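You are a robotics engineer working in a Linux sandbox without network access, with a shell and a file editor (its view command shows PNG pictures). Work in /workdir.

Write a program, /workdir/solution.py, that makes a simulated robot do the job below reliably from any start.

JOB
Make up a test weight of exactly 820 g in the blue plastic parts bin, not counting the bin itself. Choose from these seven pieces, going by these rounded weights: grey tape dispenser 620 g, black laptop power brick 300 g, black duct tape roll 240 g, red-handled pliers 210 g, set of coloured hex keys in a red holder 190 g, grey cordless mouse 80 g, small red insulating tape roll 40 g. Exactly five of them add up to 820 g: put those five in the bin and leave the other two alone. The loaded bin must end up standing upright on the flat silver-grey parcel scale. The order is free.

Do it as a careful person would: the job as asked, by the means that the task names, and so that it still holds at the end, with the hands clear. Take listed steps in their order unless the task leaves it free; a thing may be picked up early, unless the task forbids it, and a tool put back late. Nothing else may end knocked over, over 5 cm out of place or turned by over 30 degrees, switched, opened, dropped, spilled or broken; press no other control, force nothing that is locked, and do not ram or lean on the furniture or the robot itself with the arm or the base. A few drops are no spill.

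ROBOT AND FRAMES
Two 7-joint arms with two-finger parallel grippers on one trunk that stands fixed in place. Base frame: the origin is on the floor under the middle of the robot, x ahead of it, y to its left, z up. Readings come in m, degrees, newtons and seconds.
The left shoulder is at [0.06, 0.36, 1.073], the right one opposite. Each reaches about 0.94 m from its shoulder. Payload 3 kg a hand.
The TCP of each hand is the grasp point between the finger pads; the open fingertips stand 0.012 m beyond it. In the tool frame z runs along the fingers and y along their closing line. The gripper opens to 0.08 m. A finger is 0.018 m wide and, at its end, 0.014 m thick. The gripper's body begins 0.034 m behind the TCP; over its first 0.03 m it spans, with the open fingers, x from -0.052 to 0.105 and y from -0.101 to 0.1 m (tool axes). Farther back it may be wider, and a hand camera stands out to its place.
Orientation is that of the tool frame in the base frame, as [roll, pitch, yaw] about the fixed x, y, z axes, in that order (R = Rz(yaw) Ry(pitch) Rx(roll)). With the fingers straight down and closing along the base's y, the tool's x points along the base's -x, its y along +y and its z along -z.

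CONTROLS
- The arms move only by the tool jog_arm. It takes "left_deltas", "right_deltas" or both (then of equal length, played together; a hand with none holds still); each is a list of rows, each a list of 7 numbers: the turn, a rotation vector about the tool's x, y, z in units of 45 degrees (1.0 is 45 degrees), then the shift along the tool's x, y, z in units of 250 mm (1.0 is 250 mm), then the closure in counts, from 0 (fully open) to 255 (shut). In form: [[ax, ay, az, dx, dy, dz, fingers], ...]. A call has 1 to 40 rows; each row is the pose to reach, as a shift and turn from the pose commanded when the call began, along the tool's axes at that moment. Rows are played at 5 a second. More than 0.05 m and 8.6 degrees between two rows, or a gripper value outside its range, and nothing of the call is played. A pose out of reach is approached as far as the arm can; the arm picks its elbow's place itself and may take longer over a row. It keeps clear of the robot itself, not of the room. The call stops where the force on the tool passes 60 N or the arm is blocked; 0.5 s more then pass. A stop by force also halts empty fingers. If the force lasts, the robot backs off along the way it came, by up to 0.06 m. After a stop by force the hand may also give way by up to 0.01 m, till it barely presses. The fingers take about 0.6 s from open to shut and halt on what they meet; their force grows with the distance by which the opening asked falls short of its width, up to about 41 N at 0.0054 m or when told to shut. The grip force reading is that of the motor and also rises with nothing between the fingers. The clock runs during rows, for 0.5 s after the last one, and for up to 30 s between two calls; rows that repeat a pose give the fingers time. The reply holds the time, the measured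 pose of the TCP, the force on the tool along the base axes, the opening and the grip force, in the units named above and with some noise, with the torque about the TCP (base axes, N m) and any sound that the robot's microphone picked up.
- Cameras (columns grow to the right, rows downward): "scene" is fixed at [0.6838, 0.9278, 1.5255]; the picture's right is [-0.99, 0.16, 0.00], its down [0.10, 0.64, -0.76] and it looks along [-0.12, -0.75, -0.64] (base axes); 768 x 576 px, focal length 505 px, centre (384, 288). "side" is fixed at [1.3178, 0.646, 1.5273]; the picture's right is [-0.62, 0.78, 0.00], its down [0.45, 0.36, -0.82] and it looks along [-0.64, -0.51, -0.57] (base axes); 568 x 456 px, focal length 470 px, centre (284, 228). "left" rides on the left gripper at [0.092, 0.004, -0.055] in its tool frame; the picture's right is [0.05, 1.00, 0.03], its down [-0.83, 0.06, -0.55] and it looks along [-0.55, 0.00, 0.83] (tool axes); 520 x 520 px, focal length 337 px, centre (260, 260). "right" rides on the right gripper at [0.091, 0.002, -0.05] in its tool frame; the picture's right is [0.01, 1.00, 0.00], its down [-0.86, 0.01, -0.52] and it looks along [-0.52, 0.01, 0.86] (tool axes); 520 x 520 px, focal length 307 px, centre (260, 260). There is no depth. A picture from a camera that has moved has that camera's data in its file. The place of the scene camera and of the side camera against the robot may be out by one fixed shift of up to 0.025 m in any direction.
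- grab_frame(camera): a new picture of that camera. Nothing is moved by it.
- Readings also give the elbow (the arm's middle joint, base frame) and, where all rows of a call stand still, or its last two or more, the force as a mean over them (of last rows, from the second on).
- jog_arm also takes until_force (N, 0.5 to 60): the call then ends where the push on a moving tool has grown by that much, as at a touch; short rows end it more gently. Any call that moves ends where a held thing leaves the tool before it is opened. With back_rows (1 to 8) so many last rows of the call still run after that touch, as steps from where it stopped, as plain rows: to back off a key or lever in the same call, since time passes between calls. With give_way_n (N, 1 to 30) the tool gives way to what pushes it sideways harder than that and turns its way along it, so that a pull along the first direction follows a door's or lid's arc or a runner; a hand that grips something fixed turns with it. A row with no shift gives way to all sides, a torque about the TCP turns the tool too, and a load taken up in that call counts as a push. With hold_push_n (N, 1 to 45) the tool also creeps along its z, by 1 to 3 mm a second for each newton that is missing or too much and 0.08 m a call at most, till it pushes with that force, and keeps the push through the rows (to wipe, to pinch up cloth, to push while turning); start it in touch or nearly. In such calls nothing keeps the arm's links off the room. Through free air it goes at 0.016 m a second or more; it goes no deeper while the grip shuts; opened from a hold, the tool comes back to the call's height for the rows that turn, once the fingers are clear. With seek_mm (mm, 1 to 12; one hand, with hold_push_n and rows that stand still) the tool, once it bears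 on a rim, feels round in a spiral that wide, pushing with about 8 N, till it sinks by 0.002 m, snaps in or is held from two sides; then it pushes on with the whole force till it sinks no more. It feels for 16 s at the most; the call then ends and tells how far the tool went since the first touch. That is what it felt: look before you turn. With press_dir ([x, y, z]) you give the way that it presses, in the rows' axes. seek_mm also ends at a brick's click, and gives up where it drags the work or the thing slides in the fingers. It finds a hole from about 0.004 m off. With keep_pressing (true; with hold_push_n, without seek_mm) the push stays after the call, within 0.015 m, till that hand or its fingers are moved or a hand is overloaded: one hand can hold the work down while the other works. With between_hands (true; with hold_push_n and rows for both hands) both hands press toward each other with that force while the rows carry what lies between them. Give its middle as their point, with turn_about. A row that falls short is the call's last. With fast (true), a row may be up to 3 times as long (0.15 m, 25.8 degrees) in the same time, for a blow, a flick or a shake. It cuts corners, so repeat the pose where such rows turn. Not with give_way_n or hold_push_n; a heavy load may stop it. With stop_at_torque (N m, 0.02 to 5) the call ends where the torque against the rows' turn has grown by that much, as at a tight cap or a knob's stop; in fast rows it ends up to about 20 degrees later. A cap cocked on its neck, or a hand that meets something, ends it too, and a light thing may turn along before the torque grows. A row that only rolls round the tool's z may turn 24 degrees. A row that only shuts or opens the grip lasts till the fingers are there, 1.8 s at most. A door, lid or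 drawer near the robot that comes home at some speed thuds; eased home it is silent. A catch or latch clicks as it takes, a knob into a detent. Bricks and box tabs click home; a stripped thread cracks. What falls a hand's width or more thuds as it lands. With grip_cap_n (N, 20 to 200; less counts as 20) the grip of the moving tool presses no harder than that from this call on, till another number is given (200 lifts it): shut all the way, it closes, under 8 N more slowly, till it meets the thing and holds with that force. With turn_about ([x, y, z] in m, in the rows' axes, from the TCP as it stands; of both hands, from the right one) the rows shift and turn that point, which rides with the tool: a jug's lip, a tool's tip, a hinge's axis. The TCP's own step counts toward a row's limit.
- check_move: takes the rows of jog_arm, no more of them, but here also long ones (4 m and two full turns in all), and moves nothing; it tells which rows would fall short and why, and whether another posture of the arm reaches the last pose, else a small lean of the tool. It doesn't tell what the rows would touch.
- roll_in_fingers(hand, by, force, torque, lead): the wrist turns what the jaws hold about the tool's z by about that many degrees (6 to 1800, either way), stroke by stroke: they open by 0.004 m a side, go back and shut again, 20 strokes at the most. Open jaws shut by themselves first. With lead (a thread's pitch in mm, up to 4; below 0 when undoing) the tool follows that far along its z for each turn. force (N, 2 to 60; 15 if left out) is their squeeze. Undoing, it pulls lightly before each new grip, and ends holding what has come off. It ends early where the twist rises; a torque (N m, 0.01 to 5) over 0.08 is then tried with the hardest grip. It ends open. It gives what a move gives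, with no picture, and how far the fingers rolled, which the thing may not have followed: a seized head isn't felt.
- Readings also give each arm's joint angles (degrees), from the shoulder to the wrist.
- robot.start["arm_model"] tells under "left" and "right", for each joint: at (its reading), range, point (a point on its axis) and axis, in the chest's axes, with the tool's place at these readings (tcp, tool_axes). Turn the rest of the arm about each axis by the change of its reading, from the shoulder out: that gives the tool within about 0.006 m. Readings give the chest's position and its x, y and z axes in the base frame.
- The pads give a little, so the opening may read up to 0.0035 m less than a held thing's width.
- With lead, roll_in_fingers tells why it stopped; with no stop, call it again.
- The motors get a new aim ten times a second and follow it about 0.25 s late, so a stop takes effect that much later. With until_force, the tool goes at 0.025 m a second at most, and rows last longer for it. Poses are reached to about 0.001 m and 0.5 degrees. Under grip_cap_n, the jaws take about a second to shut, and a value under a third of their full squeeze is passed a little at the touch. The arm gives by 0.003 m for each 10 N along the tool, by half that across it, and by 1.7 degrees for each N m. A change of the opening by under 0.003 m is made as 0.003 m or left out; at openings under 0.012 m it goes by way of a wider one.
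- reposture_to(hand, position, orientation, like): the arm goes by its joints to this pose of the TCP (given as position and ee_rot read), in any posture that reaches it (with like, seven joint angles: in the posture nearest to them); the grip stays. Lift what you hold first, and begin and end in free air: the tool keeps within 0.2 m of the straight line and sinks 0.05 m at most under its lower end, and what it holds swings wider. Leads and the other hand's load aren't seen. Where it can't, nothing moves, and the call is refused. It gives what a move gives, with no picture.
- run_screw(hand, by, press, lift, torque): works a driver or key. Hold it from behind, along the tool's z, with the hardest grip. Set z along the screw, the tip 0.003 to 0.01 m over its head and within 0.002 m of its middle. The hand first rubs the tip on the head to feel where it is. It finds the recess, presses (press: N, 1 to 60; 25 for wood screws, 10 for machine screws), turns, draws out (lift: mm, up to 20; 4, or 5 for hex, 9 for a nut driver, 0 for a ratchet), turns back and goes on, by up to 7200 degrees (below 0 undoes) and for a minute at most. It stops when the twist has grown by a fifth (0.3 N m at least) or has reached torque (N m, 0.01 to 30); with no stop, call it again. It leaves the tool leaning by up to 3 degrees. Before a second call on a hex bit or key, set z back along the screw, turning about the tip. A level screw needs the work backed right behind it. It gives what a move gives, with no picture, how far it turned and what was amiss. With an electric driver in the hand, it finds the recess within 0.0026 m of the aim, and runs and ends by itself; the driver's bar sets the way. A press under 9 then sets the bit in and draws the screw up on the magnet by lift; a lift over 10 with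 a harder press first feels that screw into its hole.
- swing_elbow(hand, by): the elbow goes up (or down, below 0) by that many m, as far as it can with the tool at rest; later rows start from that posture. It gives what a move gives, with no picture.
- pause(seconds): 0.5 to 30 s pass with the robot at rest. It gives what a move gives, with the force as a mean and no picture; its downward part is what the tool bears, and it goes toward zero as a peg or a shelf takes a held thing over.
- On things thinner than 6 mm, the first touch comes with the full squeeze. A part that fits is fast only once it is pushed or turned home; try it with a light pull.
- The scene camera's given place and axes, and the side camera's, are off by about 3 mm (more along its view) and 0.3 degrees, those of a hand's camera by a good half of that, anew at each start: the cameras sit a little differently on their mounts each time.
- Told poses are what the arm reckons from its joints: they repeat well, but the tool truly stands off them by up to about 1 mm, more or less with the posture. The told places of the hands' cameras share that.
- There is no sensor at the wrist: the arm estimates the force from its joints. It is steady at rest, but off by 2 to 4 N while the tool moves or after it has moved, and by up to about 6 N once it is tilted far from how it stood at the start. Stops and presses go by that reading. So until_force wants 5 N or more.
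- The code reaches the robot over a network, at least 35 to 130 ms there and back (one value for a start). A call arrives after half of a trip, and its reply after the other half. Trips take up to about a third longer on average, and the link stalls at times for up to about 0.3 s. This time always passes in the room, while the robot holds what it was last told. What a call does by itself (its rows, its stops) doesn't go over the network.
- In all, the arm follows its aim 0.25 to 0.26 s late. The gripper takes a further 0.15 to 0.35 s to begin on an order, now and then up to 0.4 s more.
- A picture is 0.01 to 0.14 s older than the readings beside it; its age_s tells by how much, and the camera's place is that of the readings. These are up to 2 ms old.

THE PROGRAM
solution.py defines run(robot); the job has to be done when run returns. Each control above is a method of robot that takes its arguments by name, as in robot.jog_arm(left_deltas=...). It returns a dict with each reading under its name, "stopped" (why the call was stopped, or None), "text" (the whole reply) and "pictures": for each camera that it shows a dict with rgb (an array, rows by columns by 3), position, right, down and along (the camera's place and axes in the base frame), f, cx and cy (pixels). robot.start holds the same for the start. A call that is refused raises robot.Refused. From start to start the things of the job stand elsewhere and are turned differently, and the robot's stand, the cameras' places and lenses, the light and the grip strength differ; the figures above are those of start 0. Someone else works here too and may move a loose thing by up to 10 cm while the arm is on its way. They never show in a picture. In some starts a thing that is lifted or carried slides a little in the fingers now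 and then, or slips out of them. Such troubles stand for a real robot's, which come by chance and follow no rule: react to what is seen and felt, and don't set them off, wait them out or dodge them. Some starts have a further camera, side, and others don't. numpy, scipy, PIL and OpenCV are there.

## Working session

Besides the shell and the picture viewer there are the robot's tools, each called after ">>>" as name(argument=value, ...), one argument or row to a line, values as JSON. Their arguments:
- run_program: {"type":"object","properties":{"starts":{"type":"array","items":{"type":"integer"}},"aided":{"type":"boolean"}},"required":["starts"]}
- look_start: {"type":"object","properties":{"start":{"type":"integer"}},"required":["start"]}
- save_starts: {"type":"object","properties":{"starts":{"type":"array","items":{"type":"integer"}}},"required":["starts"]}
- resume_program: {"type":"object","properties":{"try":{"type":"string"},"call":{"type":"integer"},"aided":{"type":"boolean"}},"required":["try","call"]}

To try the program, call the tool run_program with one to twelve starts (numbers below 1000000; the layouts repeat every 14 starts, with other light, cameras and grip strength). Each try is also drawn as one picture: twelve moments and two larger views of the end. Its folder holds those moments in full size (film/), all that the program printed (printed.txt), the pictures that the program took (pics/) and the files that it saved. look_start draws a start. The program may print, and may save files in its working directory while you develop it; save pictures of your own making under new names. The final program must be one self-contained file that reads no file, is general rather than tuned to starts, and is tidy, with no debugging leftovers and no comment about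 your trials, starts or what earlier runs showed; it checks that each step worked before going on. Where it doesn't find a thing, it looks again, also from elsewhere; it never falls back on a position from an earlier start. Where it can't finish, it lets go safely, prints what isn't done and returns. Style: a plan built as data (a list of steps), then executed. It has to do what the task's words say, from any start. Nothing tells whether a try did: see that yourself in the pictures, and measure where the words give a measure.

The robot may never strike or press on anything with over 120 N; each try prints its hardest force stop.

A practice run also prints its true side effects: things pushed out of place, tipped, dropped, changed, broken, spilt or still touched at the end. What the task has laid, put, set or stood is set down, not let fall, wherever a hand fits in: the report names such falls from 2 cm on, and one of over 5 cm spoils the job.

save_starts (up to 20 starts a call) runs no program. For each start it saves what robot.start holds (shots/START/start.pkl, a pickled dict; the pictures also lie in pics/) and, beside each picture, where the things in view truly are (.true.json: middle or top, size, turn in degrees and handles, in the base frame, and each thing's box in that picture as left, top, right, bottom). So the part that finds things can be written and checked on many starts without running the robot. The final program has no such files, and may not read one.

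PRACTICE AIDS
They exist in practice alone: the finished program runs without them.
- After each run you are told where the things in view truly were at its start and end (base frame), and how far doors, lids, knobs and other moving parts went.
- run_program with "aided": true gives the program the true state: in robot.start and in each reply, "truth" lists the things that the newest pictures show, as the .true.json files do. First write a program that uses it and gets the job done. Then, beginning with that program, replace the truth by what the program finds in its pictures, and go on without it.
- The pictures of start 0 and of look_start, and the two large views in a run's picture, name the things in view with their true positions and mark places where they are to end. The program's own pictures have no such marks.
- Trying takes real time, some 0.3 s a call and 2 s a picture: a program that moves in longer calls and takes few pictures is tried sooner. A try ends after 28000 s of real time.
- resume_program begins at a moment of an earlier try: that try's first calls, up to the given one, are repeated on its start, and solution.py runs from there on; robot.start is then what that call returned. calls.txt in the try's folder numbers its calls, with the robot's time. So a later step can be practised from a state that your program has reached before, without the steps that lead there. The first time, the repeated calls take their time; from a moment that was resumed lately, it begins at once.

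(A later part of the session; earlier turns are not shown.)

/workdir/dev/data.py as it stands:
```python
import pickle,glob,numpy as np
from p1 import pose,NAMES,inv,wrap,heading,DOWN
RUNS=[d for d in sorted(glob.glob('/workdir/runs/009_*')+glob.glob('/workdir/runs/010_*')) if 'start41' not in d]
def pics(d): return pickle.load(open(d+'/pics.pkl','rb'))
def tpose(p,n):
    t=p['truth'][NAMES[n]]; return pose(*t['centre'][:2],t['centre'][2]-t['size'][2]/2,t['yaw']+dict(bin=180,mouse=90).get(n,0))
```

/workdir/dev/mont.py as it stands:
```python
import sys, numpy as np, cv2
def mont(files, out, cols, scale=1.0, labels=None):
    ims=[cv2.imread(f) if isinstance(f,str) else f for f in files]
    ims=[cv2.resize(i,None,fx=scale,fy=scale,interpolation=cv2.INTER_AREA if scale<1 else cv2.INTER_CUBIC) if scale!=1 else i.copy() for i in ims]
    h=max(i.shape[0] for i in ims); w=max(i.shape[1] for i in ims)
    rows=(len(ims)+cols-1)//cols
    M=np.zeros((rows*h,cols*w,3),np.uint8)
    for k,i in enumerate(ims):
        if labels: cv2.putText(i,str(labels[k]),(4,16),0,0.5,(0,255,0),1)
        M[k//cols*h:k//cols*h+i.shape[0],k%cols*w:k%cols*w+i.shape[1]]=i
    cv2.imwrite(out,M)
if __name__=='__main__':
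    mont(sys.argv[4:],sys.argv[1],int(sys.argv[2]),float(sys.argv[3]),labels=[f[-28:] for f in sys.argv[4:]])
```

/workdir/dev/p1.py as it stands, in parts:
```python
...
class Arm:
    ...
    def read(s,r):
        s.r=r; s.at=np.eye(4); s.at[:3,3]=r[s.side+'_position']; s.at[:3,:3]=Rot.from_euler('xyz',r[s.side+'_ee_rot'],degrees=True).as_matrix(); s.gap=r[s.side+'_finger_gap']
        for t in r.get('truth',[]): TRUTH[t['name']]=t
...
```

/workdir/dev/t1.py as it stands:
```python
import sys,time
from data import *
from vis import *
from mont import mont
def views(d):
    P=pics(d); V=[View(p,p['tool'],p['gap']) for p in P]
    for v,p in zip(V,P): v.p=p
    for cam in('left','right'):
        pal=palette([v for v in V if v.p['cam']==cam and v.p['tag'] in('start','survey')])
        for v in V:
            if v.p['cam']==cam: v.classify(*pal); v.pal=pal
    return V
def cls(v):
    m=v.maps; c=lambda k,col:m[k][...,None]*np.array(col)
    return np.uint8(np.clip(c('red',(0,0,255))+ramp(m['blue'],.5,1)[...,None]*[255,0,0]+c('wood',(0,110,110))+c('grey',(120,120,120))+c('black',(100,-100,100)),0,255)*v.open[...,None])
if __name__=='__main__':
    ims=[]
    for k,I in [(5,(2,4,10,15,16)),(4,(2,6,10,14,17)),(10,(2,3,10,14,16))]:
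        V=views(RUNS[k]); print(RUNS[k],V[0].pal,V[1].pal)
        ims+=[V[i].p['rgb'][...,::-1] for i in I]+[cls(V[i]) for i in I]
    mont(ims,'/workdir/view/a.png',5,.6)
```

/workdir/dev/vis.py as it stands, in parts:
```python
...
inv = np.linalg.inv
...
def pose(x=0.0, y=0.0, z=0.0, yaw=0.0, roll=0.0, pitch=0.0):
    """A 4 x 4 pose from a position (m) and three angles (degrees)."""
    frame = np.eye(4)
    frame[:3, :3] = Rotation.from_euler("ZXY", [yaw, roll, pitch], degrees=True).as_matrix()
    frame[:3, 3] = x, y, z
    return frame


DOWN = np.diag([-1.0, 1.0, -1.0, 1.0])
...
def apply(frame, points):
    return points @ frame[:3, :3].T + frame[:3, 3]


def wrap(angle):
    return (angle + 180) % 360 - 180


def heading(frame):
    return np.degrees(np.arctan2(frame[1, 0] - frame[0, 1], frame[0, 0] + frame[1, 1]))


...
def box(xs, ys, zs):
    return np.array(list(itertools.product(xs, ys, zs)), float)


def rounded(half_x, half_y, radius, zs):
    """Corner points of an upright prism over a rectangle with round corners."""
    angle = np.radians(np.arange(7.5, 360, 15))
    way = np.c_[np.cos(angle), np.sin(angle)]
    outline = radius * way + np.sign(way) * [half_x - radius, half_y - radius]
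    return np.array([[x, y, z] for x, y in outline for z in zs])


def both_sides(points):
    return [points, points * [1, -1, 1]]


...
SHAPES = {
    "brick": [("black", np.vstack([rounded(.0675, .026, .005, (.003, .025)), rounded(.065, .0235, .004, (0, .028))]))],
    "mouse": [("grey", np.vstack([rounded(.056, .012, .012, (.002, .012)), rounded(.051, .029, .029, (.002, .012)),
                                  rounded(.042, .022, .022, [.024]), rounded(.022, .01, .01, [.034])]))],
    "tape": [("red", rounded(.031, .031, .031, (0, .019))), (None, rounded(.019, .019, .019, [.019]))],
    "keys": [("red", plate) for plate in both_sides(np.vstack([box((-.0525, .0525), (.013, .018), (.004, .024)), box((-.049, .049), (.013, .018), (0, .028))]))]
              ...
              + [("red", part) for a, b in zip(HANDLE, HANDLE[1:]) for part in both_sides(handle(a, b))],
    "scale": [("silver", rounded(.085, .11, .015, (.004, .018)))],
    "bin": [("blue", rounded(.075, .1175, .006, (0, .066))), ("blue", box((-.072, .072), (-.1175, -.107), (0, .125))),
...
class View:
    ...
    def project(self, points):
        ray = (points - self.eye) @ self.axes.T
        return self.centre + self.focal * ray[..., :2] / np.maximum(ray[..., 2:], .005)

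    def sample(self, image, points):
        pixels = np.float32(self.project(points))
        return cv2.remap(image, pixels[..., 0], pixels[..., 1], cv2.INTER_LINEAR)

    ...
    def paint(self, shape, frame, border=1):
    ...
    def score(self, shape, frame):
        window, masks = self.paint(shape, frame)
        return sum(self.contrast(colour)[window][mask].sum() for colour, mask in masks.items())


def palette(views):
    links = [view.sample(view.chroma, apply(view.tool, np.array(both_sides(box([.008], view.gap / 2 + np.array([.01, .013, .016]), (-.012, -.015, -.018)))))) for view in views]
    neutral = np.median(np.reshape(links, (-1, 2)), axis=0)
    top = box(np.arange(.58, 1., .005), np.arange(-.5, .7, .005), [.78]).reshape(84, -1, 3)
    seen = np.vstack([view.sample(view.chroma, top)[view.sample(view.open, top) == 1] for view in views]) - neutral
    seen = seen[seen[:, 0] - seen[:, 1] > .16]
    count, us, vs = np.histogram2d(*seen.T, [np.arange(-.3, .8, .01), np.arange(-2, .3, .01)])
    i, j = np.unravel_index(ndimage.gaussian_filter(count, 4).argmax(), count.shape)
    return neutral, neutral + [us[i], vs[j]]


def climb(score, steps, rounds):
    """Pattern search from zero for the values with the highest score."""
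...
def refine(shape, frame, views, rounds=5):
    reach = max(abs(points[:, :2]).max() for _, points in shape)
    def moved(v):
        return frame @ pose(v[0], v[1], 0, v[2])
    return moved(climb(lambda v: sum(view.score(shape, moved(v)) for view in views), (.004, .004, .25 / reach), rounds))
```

View /workdir/view/a.png

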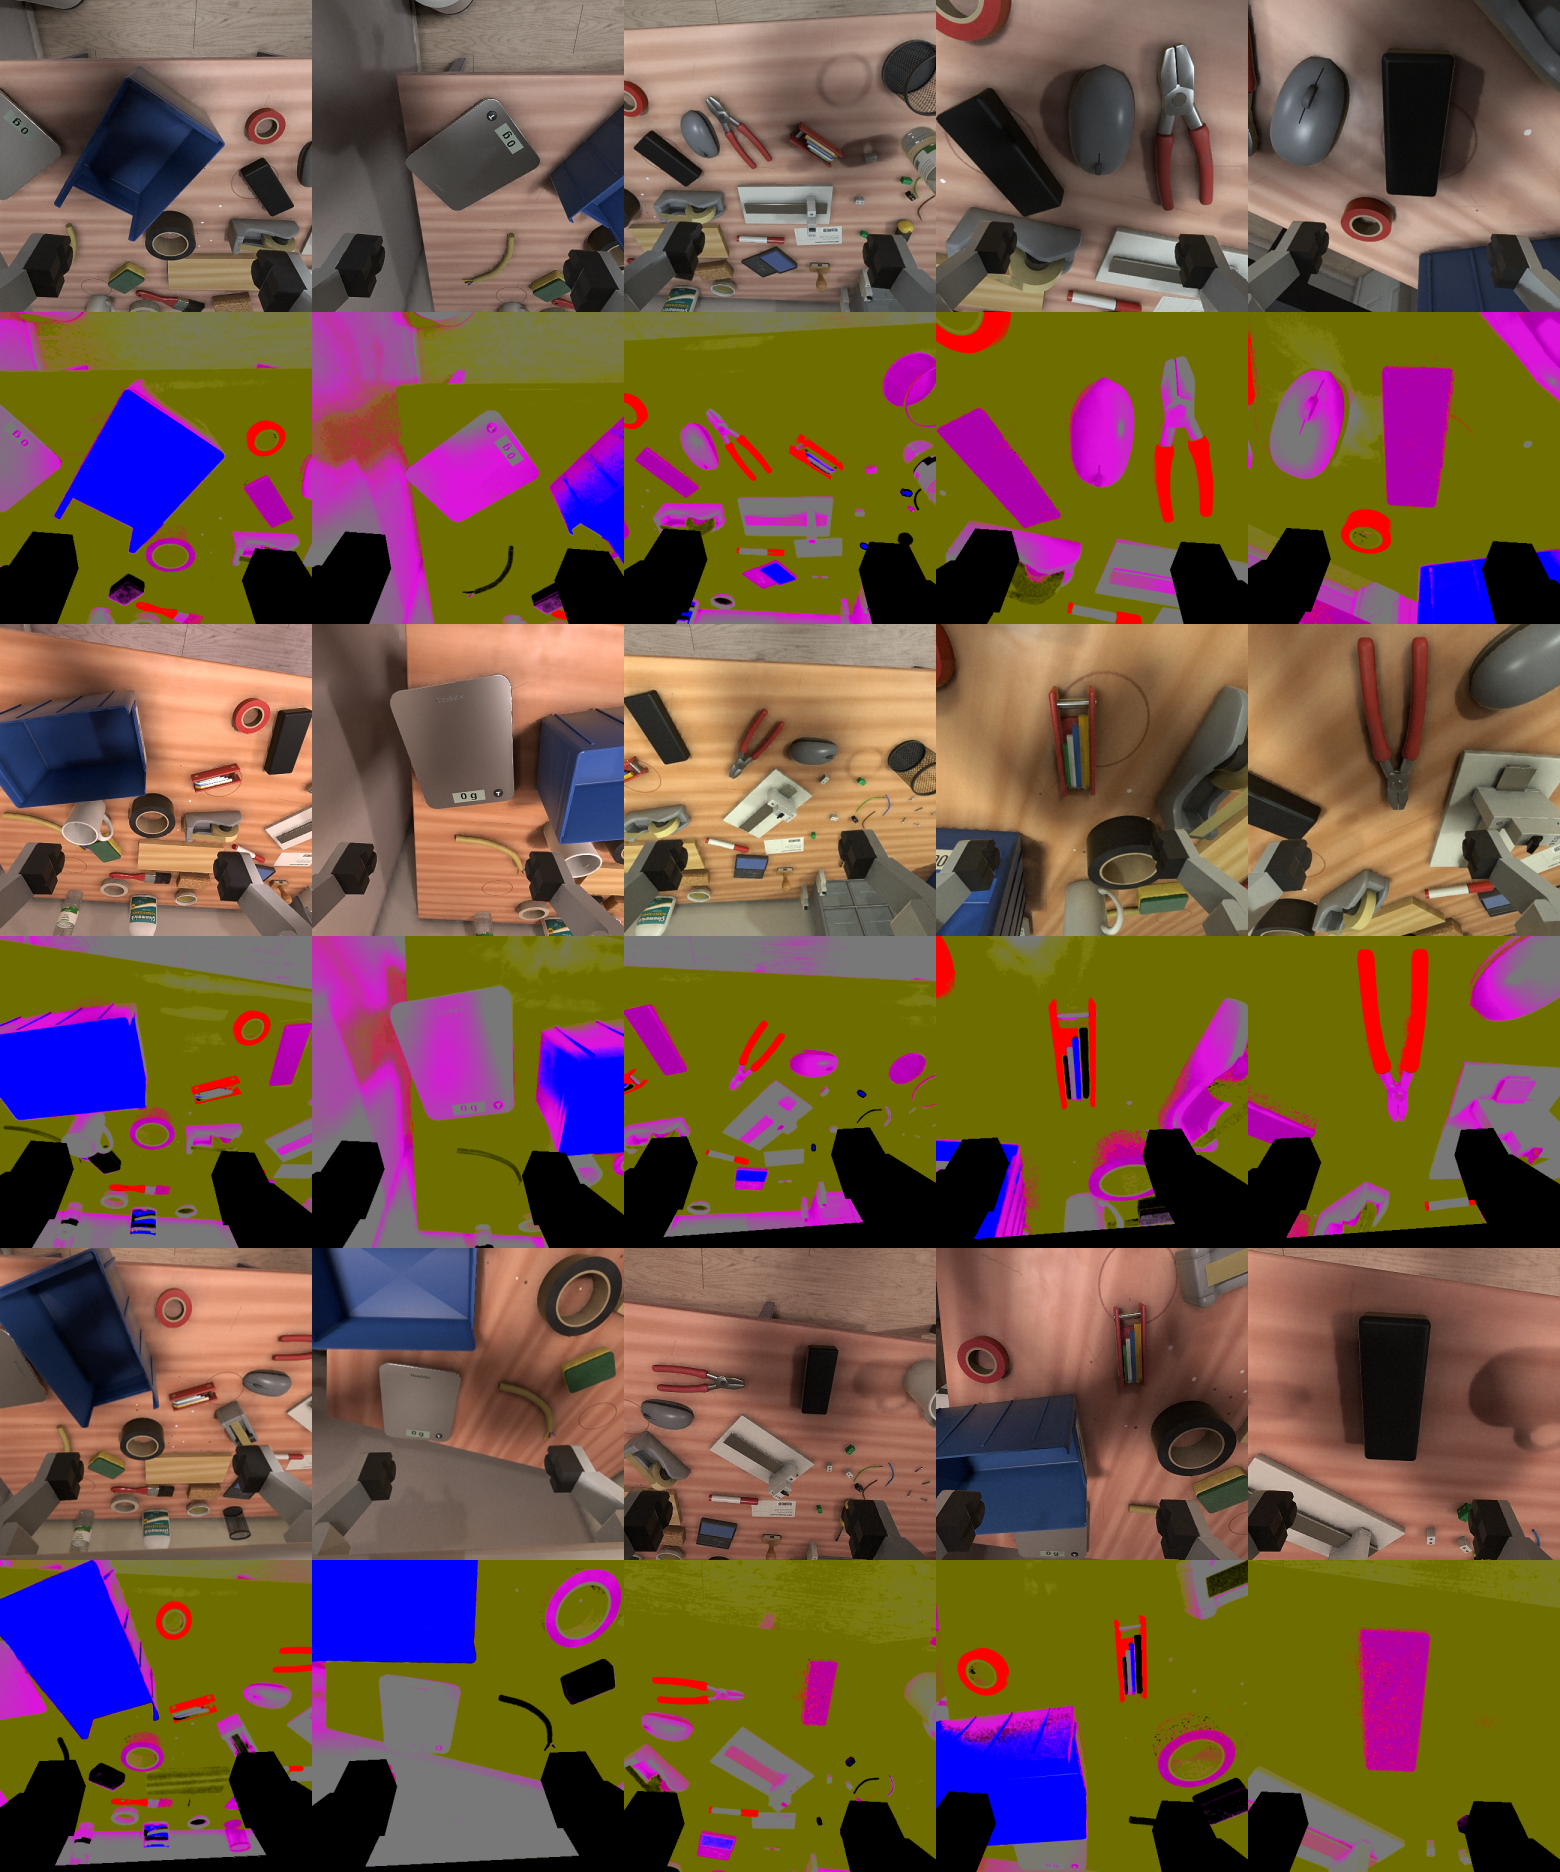

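```bash
cd /workdir/dev; python3 - <<'EOF'
s=open('vis.py').read()
a=s.index("    links = [view.sample"); b=s.index("    top = box(np.arange(.58")
s=s[:a]+'''    links = []
    for view in views:
        patch = box([.008], view.gap / 2 + np.array([.006, .016]), (-.01, -.018))
        window, masks = view.paint([("grey", side) for side in both_sides(patch)], view.tool)
        links.append(np.dstack([view.chroma, view.light])[window][masks["grey"]])
    links = np.vstack(links)
    neutral = np.median(links[links[:, 2] >= np.median(links[:, 2]), :2], axis=0)
'''+s[b:]
open('vis.py','w').write(s)
s=open('data.py').read()
s=s.replace("t['yaw']+dict(bin=180,mouse=90).get(n,0))","t['yaw']+dict(bin=180,mouse=90).get(n,0))@pose(0,.0095*(n=='pliers'))")
open('data.py','w').write(s)
EOF
cat > t2.py <<'EOF'
from t1 import *
import vis
np.set_printoptions(precision=1,suppress=True,linewidth=200)
SH=dict(SHAPES)
SH['brick:top']=[('black',rounded(.0665,.025,.005,(.025,.028)))]
SH['scale:top']=[('silver',rounded(.085,.11,.015,(.016,.018)))]
E={}
for d in RUNS:
    V=views(d); print(d[-2:],np.round(np.array(V[0].pal).ravel()*100),np.round(np.array(V[1].pal).ravel()*100),end=' ')
    for k,sh in SH.items():
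        n=k.split(':')[0]
        for v in V:
            T=tpose(v.p,n); uv=v.project(apply(T,np.vstack([p for _,p in sh])))
            if v.p['tag']=='near '+n or (uv.min()>0 and uv[:,0].max()<520 and uv[:,1].max()<340 and 'near' not in v.p['tag']):
                F=refine(sh,T@pose(.002,-.003,0,2),[v]); D=inv(pose(*T[:3,3],heading(v.tool@DOWN)))@F
                e=[*D[:2,3]*1000,wrap(heading(F)-heading(T))]
                E.setdefault((k,'near' in v.p['tag']),[]).append(e)
                if 'near' in v.p['tag']: print(k[:2],'%4.1f %4.1f'%tuple(e[:2]),end='|')
    print()
for k in sorted(E): e=np.array(E[k]); print(k,len(e),'mean',e.mean(0),'sd',e.std(0),'max',abs(e).max(0))
EOF
time python3 t2.py
```

```text
15 [  5.  -7.  26. -53.] [ 10.  -7.  29. -65.] br  1.8  1.1|mo -1.9  1.3|ta -1.9  1.0|ke -0.6  0.4|pl -0.3 -0.6|sc  1.3  0.3|bi  1.5  0.0|br -2.2  0.5|sc  0.9 -0.4|
17 [  7.  -5.  22. -76.] [ -1.  -5.  14. -65.] br  0.4 -1.6|mo -1.6 -0.6|ta -0.9 -1.0|ke  0.4 -1.1|pl -1.0  1.5|sc  2.0 -1.7|bi  1.1 -1.2|br -2.8 -1.4|sc -0.5 -1.6|
20 [  0.  -9.   8. -44.] [  9. -10.  19. -44.] br  0.8  1.1|mo -0.5  2.6|ta -1.9  1.5|ke -0.7  1.7|pl -0.6  0.4|sc  1.2 -0.6|bi  1.1 -0.7|br -2.2  1.0|sc  0.2 -1.2|
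22 [  7.  -7.  23. -27.] [  3.  -8.  20. -28.] br  3.2 -0.5|mo  1.0 -1.8|ta  0.2 -1.1|ke  1.4 -1.3|pl  0.7 -2.8|sc  3.7 -1.0|bi  0.3 -0.1|br -0.3 -0.6|sc  1.0 -1.8|
24 [  1. -12.  27. -42.] [ 12.  -4.  42. -32.] br  1.9 -0.7|mo  0.1  0.1|ta  0.1 -0.9|ke  2.1 -0.4|pl -0.3 -2.1|sc  3.9 -0.6|bi  3.7 -0.7|br -1.4 -0.1|sc  2.2 -1.1|
25 [ -2.  -1.  19. -12.] [ -1.  -1.  21. -11.] br  4.1  0.7|mo -2.1  0.9|ta -1.1  0.9|ke -0.9  0.9|pl  1.8  1.9|sc  0.1  1.5|bi -1.7  1.3|br -0.4  1.1|sc -0.8  0.7|
26 [  3.  -0.  22. -24.] [  4.  -8.  27. -37.] br  2.6 -0.8|mo  0.6 -0.9|ta -0.4 -0.9|ke  0.4 -0.6|pl  1.0 -3.0|sc  4.8  0.9|bi  2.0  1.8|br -0.9 -1.0|sc  2.7 -0.6|
28 [  4. -11.  15. -55.] [ 10.  -6.  23. -41.] br  0.1 -0.2|mo -2.4 -0.5|ta -3.3 -0.7|ke -0.1  0.1|pl -0.2  2.1|sc  2.6  1.6|bi -0.0  2.3|br -3.9  0.4|sc -0.2  1.6|
30 [  8.  -9.  16. -39.] [ -3. -13.   8. -45.] br  1.1 -0.0|mo -0.8 -1.5|ta -1.6 -1.1|ke  3.6 -0.3|pl -1.5 -3.4|sc  0.4  0.9|bi  2.0  1.7|br -2.6 -0.4|sc -1.1  1.0|
32 [ -4. -11.  23. -33.] [  4.  -5.  29. -23.] br  2.7 -2.5|mo  2.0 -3.5|ta -0.1 -2.4|ke -0.8 -2.5|pl  1.4 -1.4|sc  1.9  2.4|bi  4.6  0.4|br -1.0 -2.6|sc  1.2  2.5|
33 [ 11.  -8.  41. -18.] [  9. -10.  41. -26.] br  2.2 -2.5|mo -2.0 -2.6|ta -1.4 -1.0|ke  1.6  0.4|pl -0.2  0.3|sc  5.4  1.7|bi  2.5  3.3|br -2.8 -2.4|sc  2.9  0.4|
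35 [ 15.   4.  22. -30.] [ 10.  -3.  19. -49.] br  5.1 -0.7|mo  1.8  1.5|ta  2.9 -0.2|ke  2.9 -1.0|pl  2.2 -1.7|sc  3.8 -2.6|bi  0.3 -0.2|br  1.9 -1.1|sc  1.3 -2.5|
37 [ -1. -10.  12. -41.] [  8.  -9.  22. -42.] br  2.7 -0.5|mo -1.4  1.4|ta  0.1  0.1|ke  0.4  0.1|pl  0.4 -1.1|sc  1.1 -0.9|bi  0.7 -1.4|br -1.1 -0.4|sc  0.1 -1.4|
('bin', False) 14 mean [4.  0.7 0.1] sd [2.2 1.6 0.6] max [8.5 4.3 1.5]
('bin', True) 13 mean [1.4 0.5 0.1] sd [1.6 1.4 0.3] max [4.6 3.3 0.7]
('brick', False) 61 mean [ 1.7 -0.5  0.7] sd [4.  3.5 1.9] max [12.2 10.1  5.7]
('brick', True) 13 mean [ 2.2 -0.5  0.1] sd [1.4 1.1 0.3] max [5.1 2.5 0.6]
('brick:top', False) 61 mean [-3.6 -0.3  0.1] sd [2.3 4.  0.8] max [10.6  8.   2. ]
('brick:top', True) 13 mean [-1.5 -0.5  0.2] sd [1.4 1.1 0.5] max [3.9 2.6 1.5]
('keys', False) 59 mean [ 0.7  0.2 -0.1] sd [2.3 2.4 0.9] max [7.8 7.2 2.8]
('keys', True) 13 mean [ 0.7 -0.3  0.1] sd [1.4 1.  0.3] max [3.6 2.5 0.8]
('mouse', False) 58 mean [0.5 0.7 0.5] sd [2.1 2.6 3.5] max [ 5.7  8.7 13.2]
('mouse', True) 13 mean [-0.6 -0.3  0.3] sd [1.5 1.7 2.5] max [2.4 3.5 5.9]
('pliers', False) 70 mean [ 0.3 -0.5  0.3] sd [2.3 2.9 1. ] max [5.  9.8 2.4]
('pliers', True) 13 mean [ 0.3 -0.8  0.1] sd [1.1 1.8 0.4] max [2.2 3.4 0.6]
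('scale', False) 25 mean [ 7.4 -1.1  0.2] sd [11.9  3.5  0.6] max [62.3 11.7  1.4]
('scale', True) 13 mean [2.5 0.1 0. ] sd [1.6 1.4 0.4] max [5.4 2.6 0.7]
('scale:top', False) 25 mean [ 3.1 -0.1  0.2] sd [10.3  3.1  0.6] max [51.9 10.2  1.4]
('scale:top', True) 13 mean [ 0.7 -0.3 -0.1] sd [1.2 1.4 0.4] max [2.9 2.5 0.6]
('tape', False) 54 mean [1.  0.4 8.3] sd [ 5.4  3.  12.5] max [38.4 17.2 37.7]
('tape', True) 13 mean [-0.7 -0.5  5.6] sd [ 1.4  1.  10.7] max [ 3.3  2.4 26.4]
real	0m9.561s
user	0m9.039s
sys	0m0.603s
```

```bash
cd /workdir/dev; python3 - <<'EOF'
s=open('vis.py').read()
s=s.replace('''np.vstack([rounded(.0675, .026, .005, (.003, .025)), rounded(.065, .0235, .004, (0, .028))])''','''rounded(.067, .0255, .005, (.017, .027))''')
s=s.replace("rounded(.085, .11, .015, (.004, .018))","rounded(.085, .11, .015, (.015, .018))")
s=s.replace('''

def palette(views):''','''
    def agreement(self, shape, frame):
        window, masks = self.paint(shape, frame, border=24)
        seen = self.open[window] > 0
        rim = np.ones((2 * int(np.clip(.008 * self.focal / np.linalg.norm(frame[:3, 3] - self.eye), 2, 22)) + 1,) * 2)
        marks, pixels = [], 0
        for colour, mask in masks.items():
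            inside = mask & seen
            if inside.sum() < 20:
                return 0.0, 0
            around = (cv2.dilate(np.uint8(mask), rim) > mask) & seen
            marks.append(self.maps[colour][window][inside].mean() - (self.maps[colour][window][around].mean() if around.any() else 1))
            pixels += inside.sum()
        return np.mean(marks), pixels


def palette(views):''')
s+='''

CELL = .004
ZONE = np.dstack(np.mgrid[.36:1.06:CELL, -.8:.88:CELL])


def level(height):
    return np.dstack([ZONE, np.full(ZONE.shape[:2], height)])


def from_above(views, colour, height):
    points = level(height)
    total, weights = 0, 1e-3
    for view in views:
        ray = view.eye - points
        weight = ray[..., 2] ** 2 / (ray ** 2).sum(-1) ** 2
        total = total + weight * view.sample(view.maps[colour] * view.open, points)
        weights = weights + weight * view.sample(view.open, points)
    return np.float32(total / weights)


def stencil(shape, colour, yaw):
    half = int(max(np.hypot(*points[:, :2].T).max() for _, points in shape) / CELL) + 5
    mask = np.zeros((2 * half + 1,) * 2, np.uint8)
    for own, points in shape:
        outline = apply(pose(yaw=yaw), points)[:, 1::-1] / CELL + half
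        cv2.fillConvexPoly(mask, cv2.convexHull(np.int32(16 * outline)), int(own == colour), shift=4)
    around = cv2.dilate(mask, np.ones((5, 5))) - mask
    return np.float32(mask / mask.sum() - around / around.sum())


def quality(shape, frame, views):
    marks, pixels = np.array([view.agreement(shape, frame) for view in views]).T
    return marks @ pixels / (pixels.sum() + 50)


def search(shape, views, ground, count=3):
    colours = {colour for colour, _ in shape if colour}
    height = ground + .8 * shape[0][1][:, 2].max()
    maps = {colour: from_above(views, colour, height) for colour in colours}
    yaws = np.arange(0, 360, 10)
    scores = np.array([sum(cv2.filter2D(maps[colour], -1, stencil(shape, colour, yaw), borderType=cv2.BORDER_REPLICATE)
                           for colour in colours) for yaw in yaws])
    found = []
    for _ in range(count):
        k, i, j = np.unravel_index(scores.argmax(), scores.shape)
        scores[:, np.linalg.norm(ZONE - ZONE[i, j], axis=-1) < .05] = -1
        frames = [refine(shape, pose(*ZONE[i, j], ground, yaws[k] + turn), views, 3) for turn in (0, 180)]
        frame = max(frames, key=lambda frame: sum(view.score(shape, frame) for view in views))
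        found.append((quality(shape, frame, views), frame))
    return sorted(found, key=lambda pair: -pair[0])
'''
open('vis.py','w').write(s)
EOF
cat > t3.py <<'EOF'
from t1 import *
for d in RUNS:
    V=views(d); S=[v for v in V if 'near' not in v.p['tag']]; print(d[-2:],end=' '); t=time.time()
    F={}
    for n,sh in SHAPES.items():
        T=tpose(V[0].p,n); C=search(sh,S,.78); F[n]=C[0][1]
        good=[c for c in C if np.linalg.norm((c[1]-T)[:2,3])<.03]; bad=[c for c in C if np.linalg.norm((c[1]-T)[:2,3])>=.03]
        print(n[:2],'%.2f'%good[0][0] if good else 'MISS','%.2f'%bad[0][0] if bad else ' -- ','%2.0f %4.0f'%(np.linalg.norm((C[0][1]-T)[:2,3])*1000,wrap(heading(C[0][1])-heading(T))),end='|')
    Z=[]
    for n,sh in SHAPES.items():
        v=climb(lambda v:sum(w.score(sh,F[n]@pose(*v)) for w in S),(.002,.002,.004,2),5); Z.append((.78+v[2]-tpose(V[0].p,'bin')[2,3])*1000)
    print(np.round(Z,1),'%.1f'%np.median(Z),'%.0fs'%(time.time()-t))
EOF
time python3 t3.py
```

```text
15 br 0.86 0.05  1  180|mo 0.74 0.42  3    0|ta 0.73 0.25  2  -48|ke 0.35 0.21  1   -0|pl 0.61 0.24  1   -0|sc 0.75 0.66  4 -179|bi 0.71  --   5   -0|[-7.5 -2.  -2.5  1.5 -1.5 -0.5  0.5] -1.5 6s
17 br 0.61 0.39  2 -179|mo 0.72 0.39  5  179|ta 0.65 0.27  2  -72|ke 0.41 0.00  4  178|pl 0.55 0.32  0   -0|sc 0.64 0.59  4    0|bi 0.79 0.39  3    1|[-5.2  3.5  1.8  1.5  0.5  0.5  0.5] 0.5 6s
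20 br 0.64 0.10  5  179|mo 0.77 0.33  5    0|ta 0.61 0.14  4 -155|ke MISS 0.15 246   65|pl 0.52 0.36  5    0|sc 0.74 0.48  4   -0|bi 0.78  --   3   -0|[-6.5  3.5 -0.5 69.5 -0.2  1.8  0.5] 0.5 6s
22 br 0.78  --   2 -179|mo 0.67 0.44  5  176|ta 0.68 0.19  1  174|ke 0.36 0.15  1  180|pl 0.54 0.27  5    1|sc 0.58 0.48  8    0|bi 0.79  --   1    0|[-3.   1.5  1.8  1.5  0.5  9.5 -0.5] 1.5 6s
24 br 0.68 0.63  1    1|mo 0.57 0.30  6    7|ta 0.48 0.26  3  -71|ke 0.35 0.30  9    2|pl 0.38 0.10  1   -0|sc 0.48 0.65 882  -56|bi 0.52 0.10  9    1|[-1.2  5.5  2.3  3.5  3.  -5.5  4.3] 3.0 6s
25 br 0.81 0.38  1 -179|mo 0.67 0.31  2   -2|ta 0.58 0.27  2  110|ke 0.44 0.20  3  179|pl 0.60 0.10  3   -0|sc 0.72 0.61  5 -179|bi 0.64 0.40  4    1|[-7.7 -3.5 -1.5 -3.5 -4.5 -4.5 -0.5] -3.5 6s
26 br 0.78 0.34  0   -1|mo 0.80 0.37  0  179|ta 0.82 0.22  0  -49|ke 0.45 0.01  3    0|pl 0.69 0.36  4    0|sc 0.75 0.59  0   -0|bi 0.83  --   2    0|[-7.2 -0.5 -0.5 -0.5 -2.5 -5.5 -1.5] -1.5 6s
28 br 0.80 0.40  1    1|mo 0.76 0.39  2   -1|ta 0.71 0.25  1  118|ke 0.42 0.24  1 -180|pl 0.72 0.30  1    0|sc 0.74 0.60  2  180|bi 0.71  --   4    0|[-8.   0.5  0.5  0.5 -3.  -0.5  1.8] 0.5 5s
30 br 0.76 0.38  3  180|mo 0.78 0.33  5    2|ta 0.80 0.20  3   77|ke 0.43 0.00  5   -1|pl 0.64 0.29  6   -0|sc 0.76 0.62  4 -180|bi 0.82 0.43  1    1|[-3.2  3.   5.5  1.5  1.   1.8  0.5] 1.5 6s
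32 br 0.84 0.41  2 -178|mo 0.68 0.45  2    6|ta 0.60 0.27  1    3|ke 0.44 0.20  4  179|pl 0.68 0.32  1   -0|sc 0.76 0.60  1  179|bi 0.76 0.34  2    0|[-3.5  0.8  2.  -3.5 -1.5 -3.5 -2. ] -2.0 5s
33 br 0.73 0.38  1    0|mo 0.78 0.57  3  179|ta 0.67 0.25  2  -80|ke 0.47 0.08  4    1|pl 0.62 0.30  3   -1|sc 0.74 0.55  6    1|bi 0.81  --   3    0|[-3.5  4.5  5.5  6.  -0.5 -4.5 -1.5] -0.5 5s
35 br 0.78 0.09  1 -180|mo 0.75 0.27  1  178|ta 0.75 0.23  2   76|ke 0.46 0.04  1   -0|pl 0.68 0.35  2   -1|sc 0.77 0.58  1  179|bi 0.87 0.49  2    1|[-3.7  1.5 -1.5  1.  -0.2  0.5 -0.2] -0.2 6s
37 br 0.80 0.35  0   -0|mo 0.74 0.39  5  179|ta 0.65 0.23  2  -68|ke 0.41 0.01  1   -1|pl 0.64 0.36  4    0|sc 0.77 0.49  2   -1|bi 0.82 0.51  2    2|[-1.5  8.5  0.5  3.5  2.5  0.5  2.5] 2.5 5s
real	1m16.866s
user	1m16.410s
sys	0m0.450s
```

```bash
cd /workdir/dev; cat > t4.py <<'EOF'
from t1 import *
def draw(im,v,sh,T,col):
    for _,P in sh: cv2.polylines(im,[cv2.convexHull(np.int32(16*np.clip(v.project(apply(T,P)),-3000,3000)))],True,col,1,cv2.LINE_AA,4)
if __name__=='__main__':
  ims=[]
  for k,n,I in((2,'keys',(0,8,9,10,11)),(4,'brick',(0,8,9,10,11)),(4,'scale',(1,3,4,5,9))):
    V=views(RUNS[k]); S=[v for v in V if 'near' not in v.p['tag']]; C=search(SHAPES[n],S,.78); print([(round(q,2),T[:2,3].round(2)) for q,T in C],tpose(V[0].p,n)[:3,3],quality(SHAPES[n],tpose(V[0].p,n),S))
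    for i in I:
        im=V[i].p['rgb'][...,::-1].copy()
        for q,T in C: draw(im,V[i],SHAPES[n],T,(0,255,0))
        ims.append(im)
  mont(ims,'/workdir/view/a.png',5,.7)
EOF
python3 t4.py
```

```text
[(np.float64(0.15), array([0.5 , 0.59])), (np.float64(0.07), array([0.5 , 0.79])), (np.float64(0.01), array([0.5 , 0.74]))] [0.666 0.413 0.771] 0.38579346349217225
[(np.float64(0.68), array([0.66, 0.18])), (np.float64(0.63), array([0.41, 0.8 ])), (np.float64(0.37), array([0.9 , 0.34]))] [0.655 0.178 0.79 ] 0.8553391295965325
[(np.float64(0.65), array([0.9 , 0.38])), (np.float64(0.48), array([ 0.7 , -0.48])), (np.float64(0.45), array([0.47, 0.56]))] [ 0.695 -0.476  0.79 ] 0.6540568049231323
```

View /workdir/view/a.png

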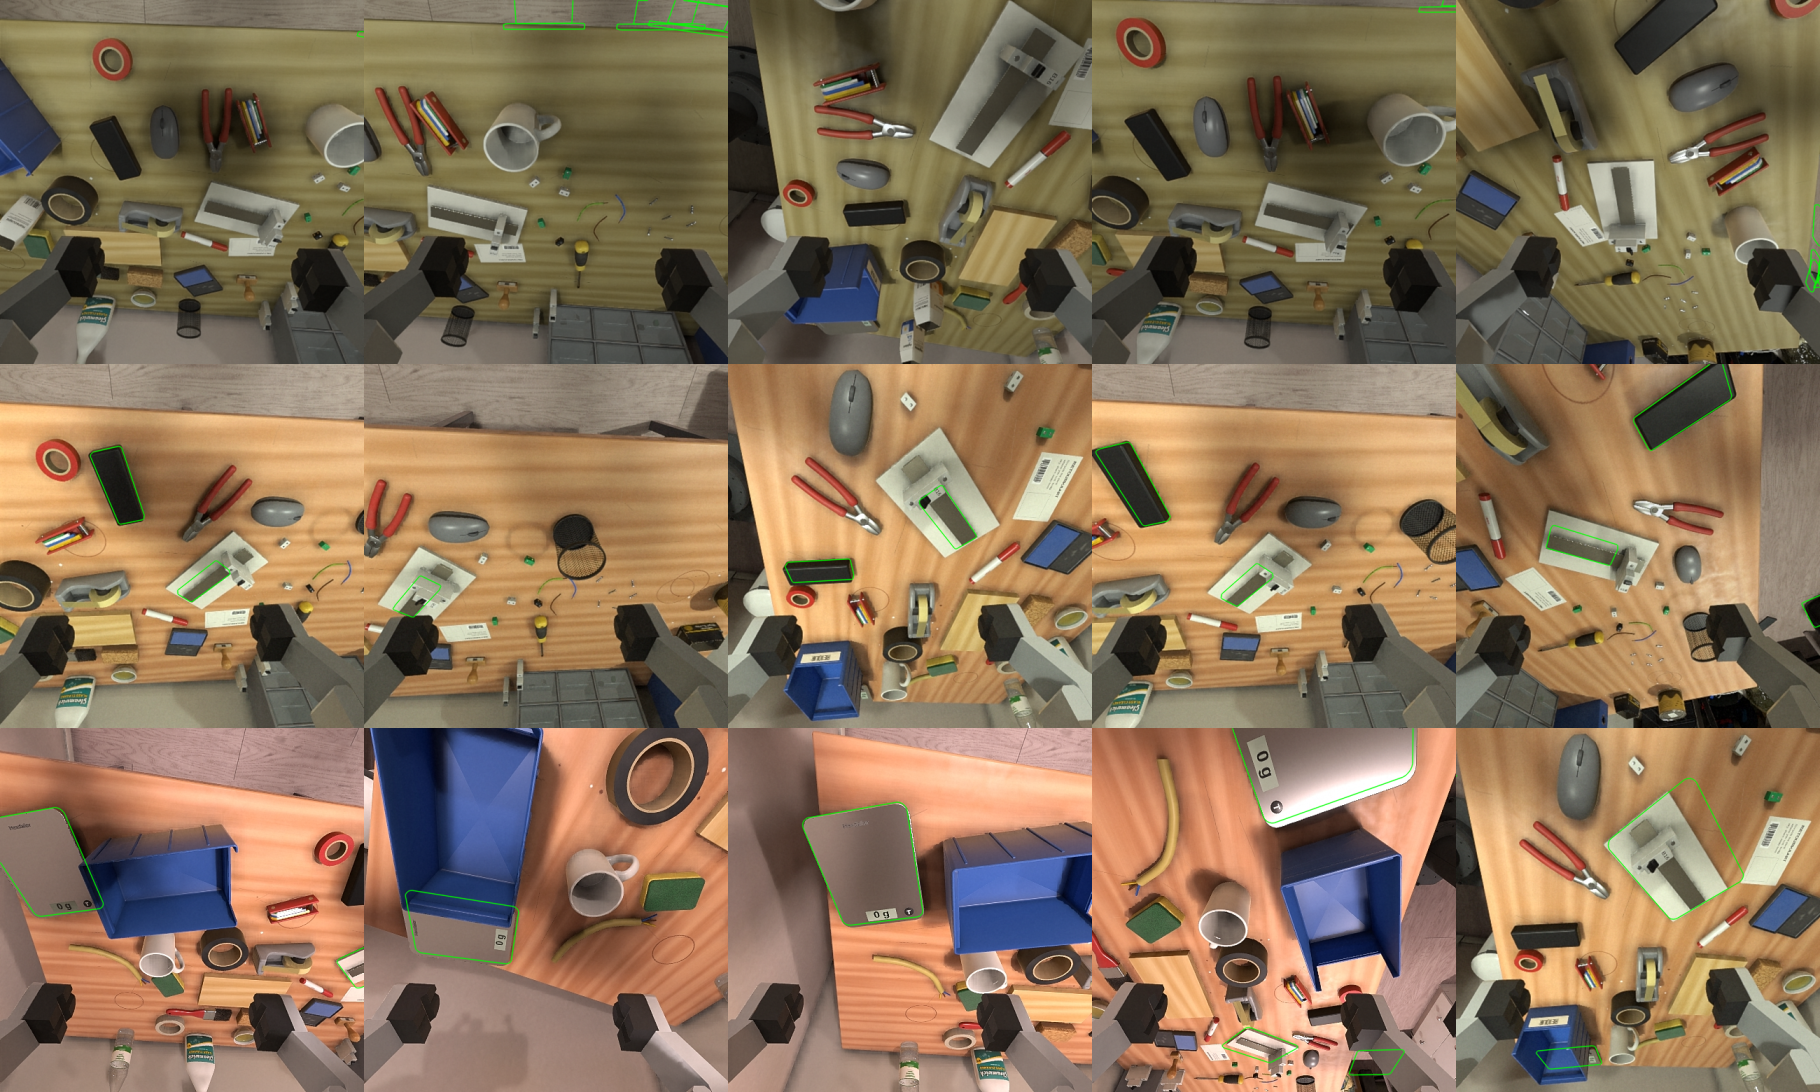

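```bash
cd /workdir/dev; cat > t5.py <<'EOF'
from t1 import *
def table_height(views):
    grains=[]
    for view in views:
        bare=cv2.erode(np.float32(view.wood*view.open>.5),np.ones((9,9)))
        grain=cv2.GaussianBlur(view.light,(0,0),1.2)-cv2.GaussianBlur(view.light,(0,0),3)
        grains.append(np.clip(grain,-.02,.02)*bare)
    def match(h):
        pts=level(h); layers=np.array([view.sample(g,pts) for view,g in zip(views,grains)])
        return (layers.sum(0)**2).sum()/(layers**2).sum()
    hs=np.arange(.7,.86,.005); sc=[match(h) for h in hs]; h=hs[np.argmax(sc)]
    return h+climb(lambda v:match(h+v[0]),[.002],3)[0],max(sc),np.median(sc)
for d in RUNS:
    V=views(d); S=[v for v in V if 'near' not in v.p['tag']]; z0=tpose(V[0].p,'bin')[2,3]; t=time.time()
    print(d[-2:],*['%5.1f (%.2f %.2f)'%((r[0]-z0)*1000,*r[1:]) for r in (table_height(S),table_height([v for v in S if v.p['cam']=='left']),table_height([v for v in S if v.p['cam']=='right']))],'%.1f'%(time.time()-t))
EOF
python3 t5.py
```

```text
15  -0.5 (3.33 1.42)   0.5 (2.86 1.43)   2.0 (2.05 1.25) 2.5
17   0.5 (3.86 1.29)   2.0 (3.07 1.17)  -1.0 (2.38 1.11) 2.1
20  -0.5 (3.16 1.64)   1.5 (2.52 1.46)   0.0 (2.33 1.41) 2.0
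22   0.0 (3.73 1.28)   1.5 (2.98 1.22)  -3.0 (2.38 1.03) 2.2
24   4.0 (3.41 1.78)   3.5 (2.92 1.62)   7.0 (2.11 1.36) 2.3
25  -3.0 (3.06 1.49)  -4.0 (2.65 1.37)  -2.0 (2.43 1.44) 2.2
26  -0.5 (3.57 1.52)  -0.5 (2.84 1.43)  -0.5 (2.75 1.26) 2.0
28   0.0 (3.31 1.55)  -2.5 (2.87 1.48)   1.0 (2.28 1.38) 2.2
30   1.5 (3.60 1.66)  -1.0 (2.98 1.54)   0.5 (2.27 1.24) 2.1
32   1.5 (3.26 1.26)   0.0 (2.39 1.16)   0.0 (2.44 1.07) 2.1
33   3.5 (3.03 1.40)   2.5 (2.60 1.23)   1.0 (2.15 1.21) 2.1
35   1.5 (3.55 1.48)   2.0 (2.61 1.48)   3.0 (2.61 1.09) 2.1
37   2.5 (3.61 1.68)   2.5 (2.91 1.46)   3.5 (2.44 1.39) 2.0
```

```bash
cd /workdir/dev; cat > t6.py <<'EOF'
from t1 import *
np.set_printoptions(precision=1,suppress=True,linewidth=200)
def calib(views,z0,rot):
    grains=[]
    for view in views:
        bare=cv2.erode(np.float32(view.wood*view.open>.5),np.ones((9,9))) if not ALL else cv2.erode(view.open,np.ones((9,9)))
        grain=cv2.GaussianBlur(view.light,(0,0),1.2)-cv2.GaussianBlur(view.light,(0,0),3)
        grains.append(np.clip(grain,-.02,.02)*bare)
    pts=level(z0)
    def match(v):
        for w in views: setc(w,v)
        layers=np.array([view.sample(g,pts) for view,g in zip(views,grains)])
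        return (layers.sum(0)**2).sum()/(layers**2).sum()-LAM*(v@v)
    return climb(match,[1.]*(6 if rot else 3),4)
def setc(w,v):
    R=w.tool[:3,:3]; w.eye=w.eye0+R@(v[:3]*.0015); w.axes=w.axes0 if len(v)==3 else w.axes0@Rotation.from_rotvec(R@v[3:]*.15,degrees=True).as_matrix().T
E={}
for d in RUNS:
    V=views(d); z0=tpose(V[0].p,'bin')[2,3]
    for w in V: w.eye0=w.eye; w.axes0=w.axes
    for mode,rot,LAM,ALL in (('none',0,99,0),('t',0,.003,0),('tr',1,.003,0),('t all',0,.003,1)):
      for cam in('left','right'):
        v=calib([w for w in V if w.p['cam']==cam and 'near' not in w.p['tag']],z0,rot)
        for w in V:
            if w.p['cam']==cam and 'near' in w.p['tag']:
                setc(w,v); n=w.p['tag'][5:]; T=tpose(w.p,n); F=refine(SHAPES[n],T@pose(.002,-.003,0,2),[w]); D=inv(pose(*T[:3,3],heading(w.tool@DOWN)))@F
                E.setdefault((n,mode),[]).append(D[:2,3]*1000)
for k in sorted(E): e=np.array(E[k]); print(k,len(e),'mean',e.mean(0),'sd',e.std(0),'max',abs(e).max(0))
EOF
time python3 t6.py
```

```text
('bin', 'none') 13 mean [1.4 0.5] sd [1.6 1.4] max [4.6 3.3]
('bin', 't') 13 mean [0.6 0.3] sd [1.  0.8] max [2.9 1.6]
('bin', 't all') 13 mean [0.7 0.4] sd [1.4 1.1] max [4.2 2.3]
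('bin', 'tr') 13 mean [0.9 0.4] sd [1.1 0.8] max [3.6 1.8]
('brick', 'none') 13 mean [ 0.  -0.5] sd [1.4 1.2] max [3.4 2.8]
('brick', 't') 13 mean [ 0.3 -0.1] sd [1.1 0.9] max [2.8 2.1]
('brick', 't all') 13 mean [-0.4 -0.1] sd [1.  0.8] max [2.1 1.9]
('brick', 'tr') 13 mean [ 0.4 -0.2] sd [1.1 0.7] max [2.6 1.3]
('keys', 'none') 13 mean [ 0.7 -0.3] sd [1.4 1. ] max [3.6 2.5]
('keys', 't') 13 mean [0.6 0.2] sd [0.9 1. ] max [2.1 2.2]
('keys', 't all') 13 mean [-0.8  0.1] sd [1.8 0.9] max [3.8 1.8]
('keys', 'tr') 13 mean [ 0.2 -0.1] sd [2.1 1. ] max [6.7 2.2]
('mouse', 'none') 13 mean [-0.6 -0.3] sd [1.5 1.7] max [2.4 3.5]
('mouse', 't') 13 mean [-0.8  0.4] sd [1.1 0.9] max [2.7 1.9]
('mouse', 't all') 13 mean [-1.9  0.7] sd [1. 1.] max [3.1 2.4]
('mouse', 'tr') 13 mean [-0.2  0.4] sd [1.  0.9] max [2.6 2.5]
('pliers', 'none') 13 mean [ 0.3 -0.8] sd [1.1 1.8] max [2.2 3.4]
('pliers', 't') 13 mean [ 0.3 -0.4] sd [1.  2.2] max [2.6 3.3]
('pliers', 't all') 13 mean [-0.9 -0.5] sd [1.9 2.4] max [5.6 3.4]
('pliers', 'tr') 13 mean [ 0.4 -0.5] sd [1.  2.1] max [2.5 2.8]
('scale', 'none') 13 mean [ 1.  -0.3] sd [1.3 1.2] max [3.1 2.1]
('scale', 't') 13 mean [ 0.3 -0.3] sd [1.1 1. ] max [2.2 2. ]
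('scale', 't all') 13 mean [ 0.3 -0.4] sd [1.2 1.3] max [2.3 2.3]
('scale', 'tr') 13 mean [ 0.4 -0.1] sd [1. 1.] max [2.  1.9]
('tape', 'none') 13 mean [-0.7 -0.5] sd [1.4 1. ] max [3.3 2.4]
('tape', 't') 13 mean [-0.6  0.1] sd [0.9 0.7] max [2.4 1.2]
('tape', 't all') 13 mean [-2.3  0.1] sd [1.  0.7] max [4.4 1.3]
('tape', 'tr') 13 mean [-0.3 -0.2] sd [0.9 0.3] max [1.9 0.7]
real	1m22.487s
user	1m22.013s
sys	0m0.450s
```

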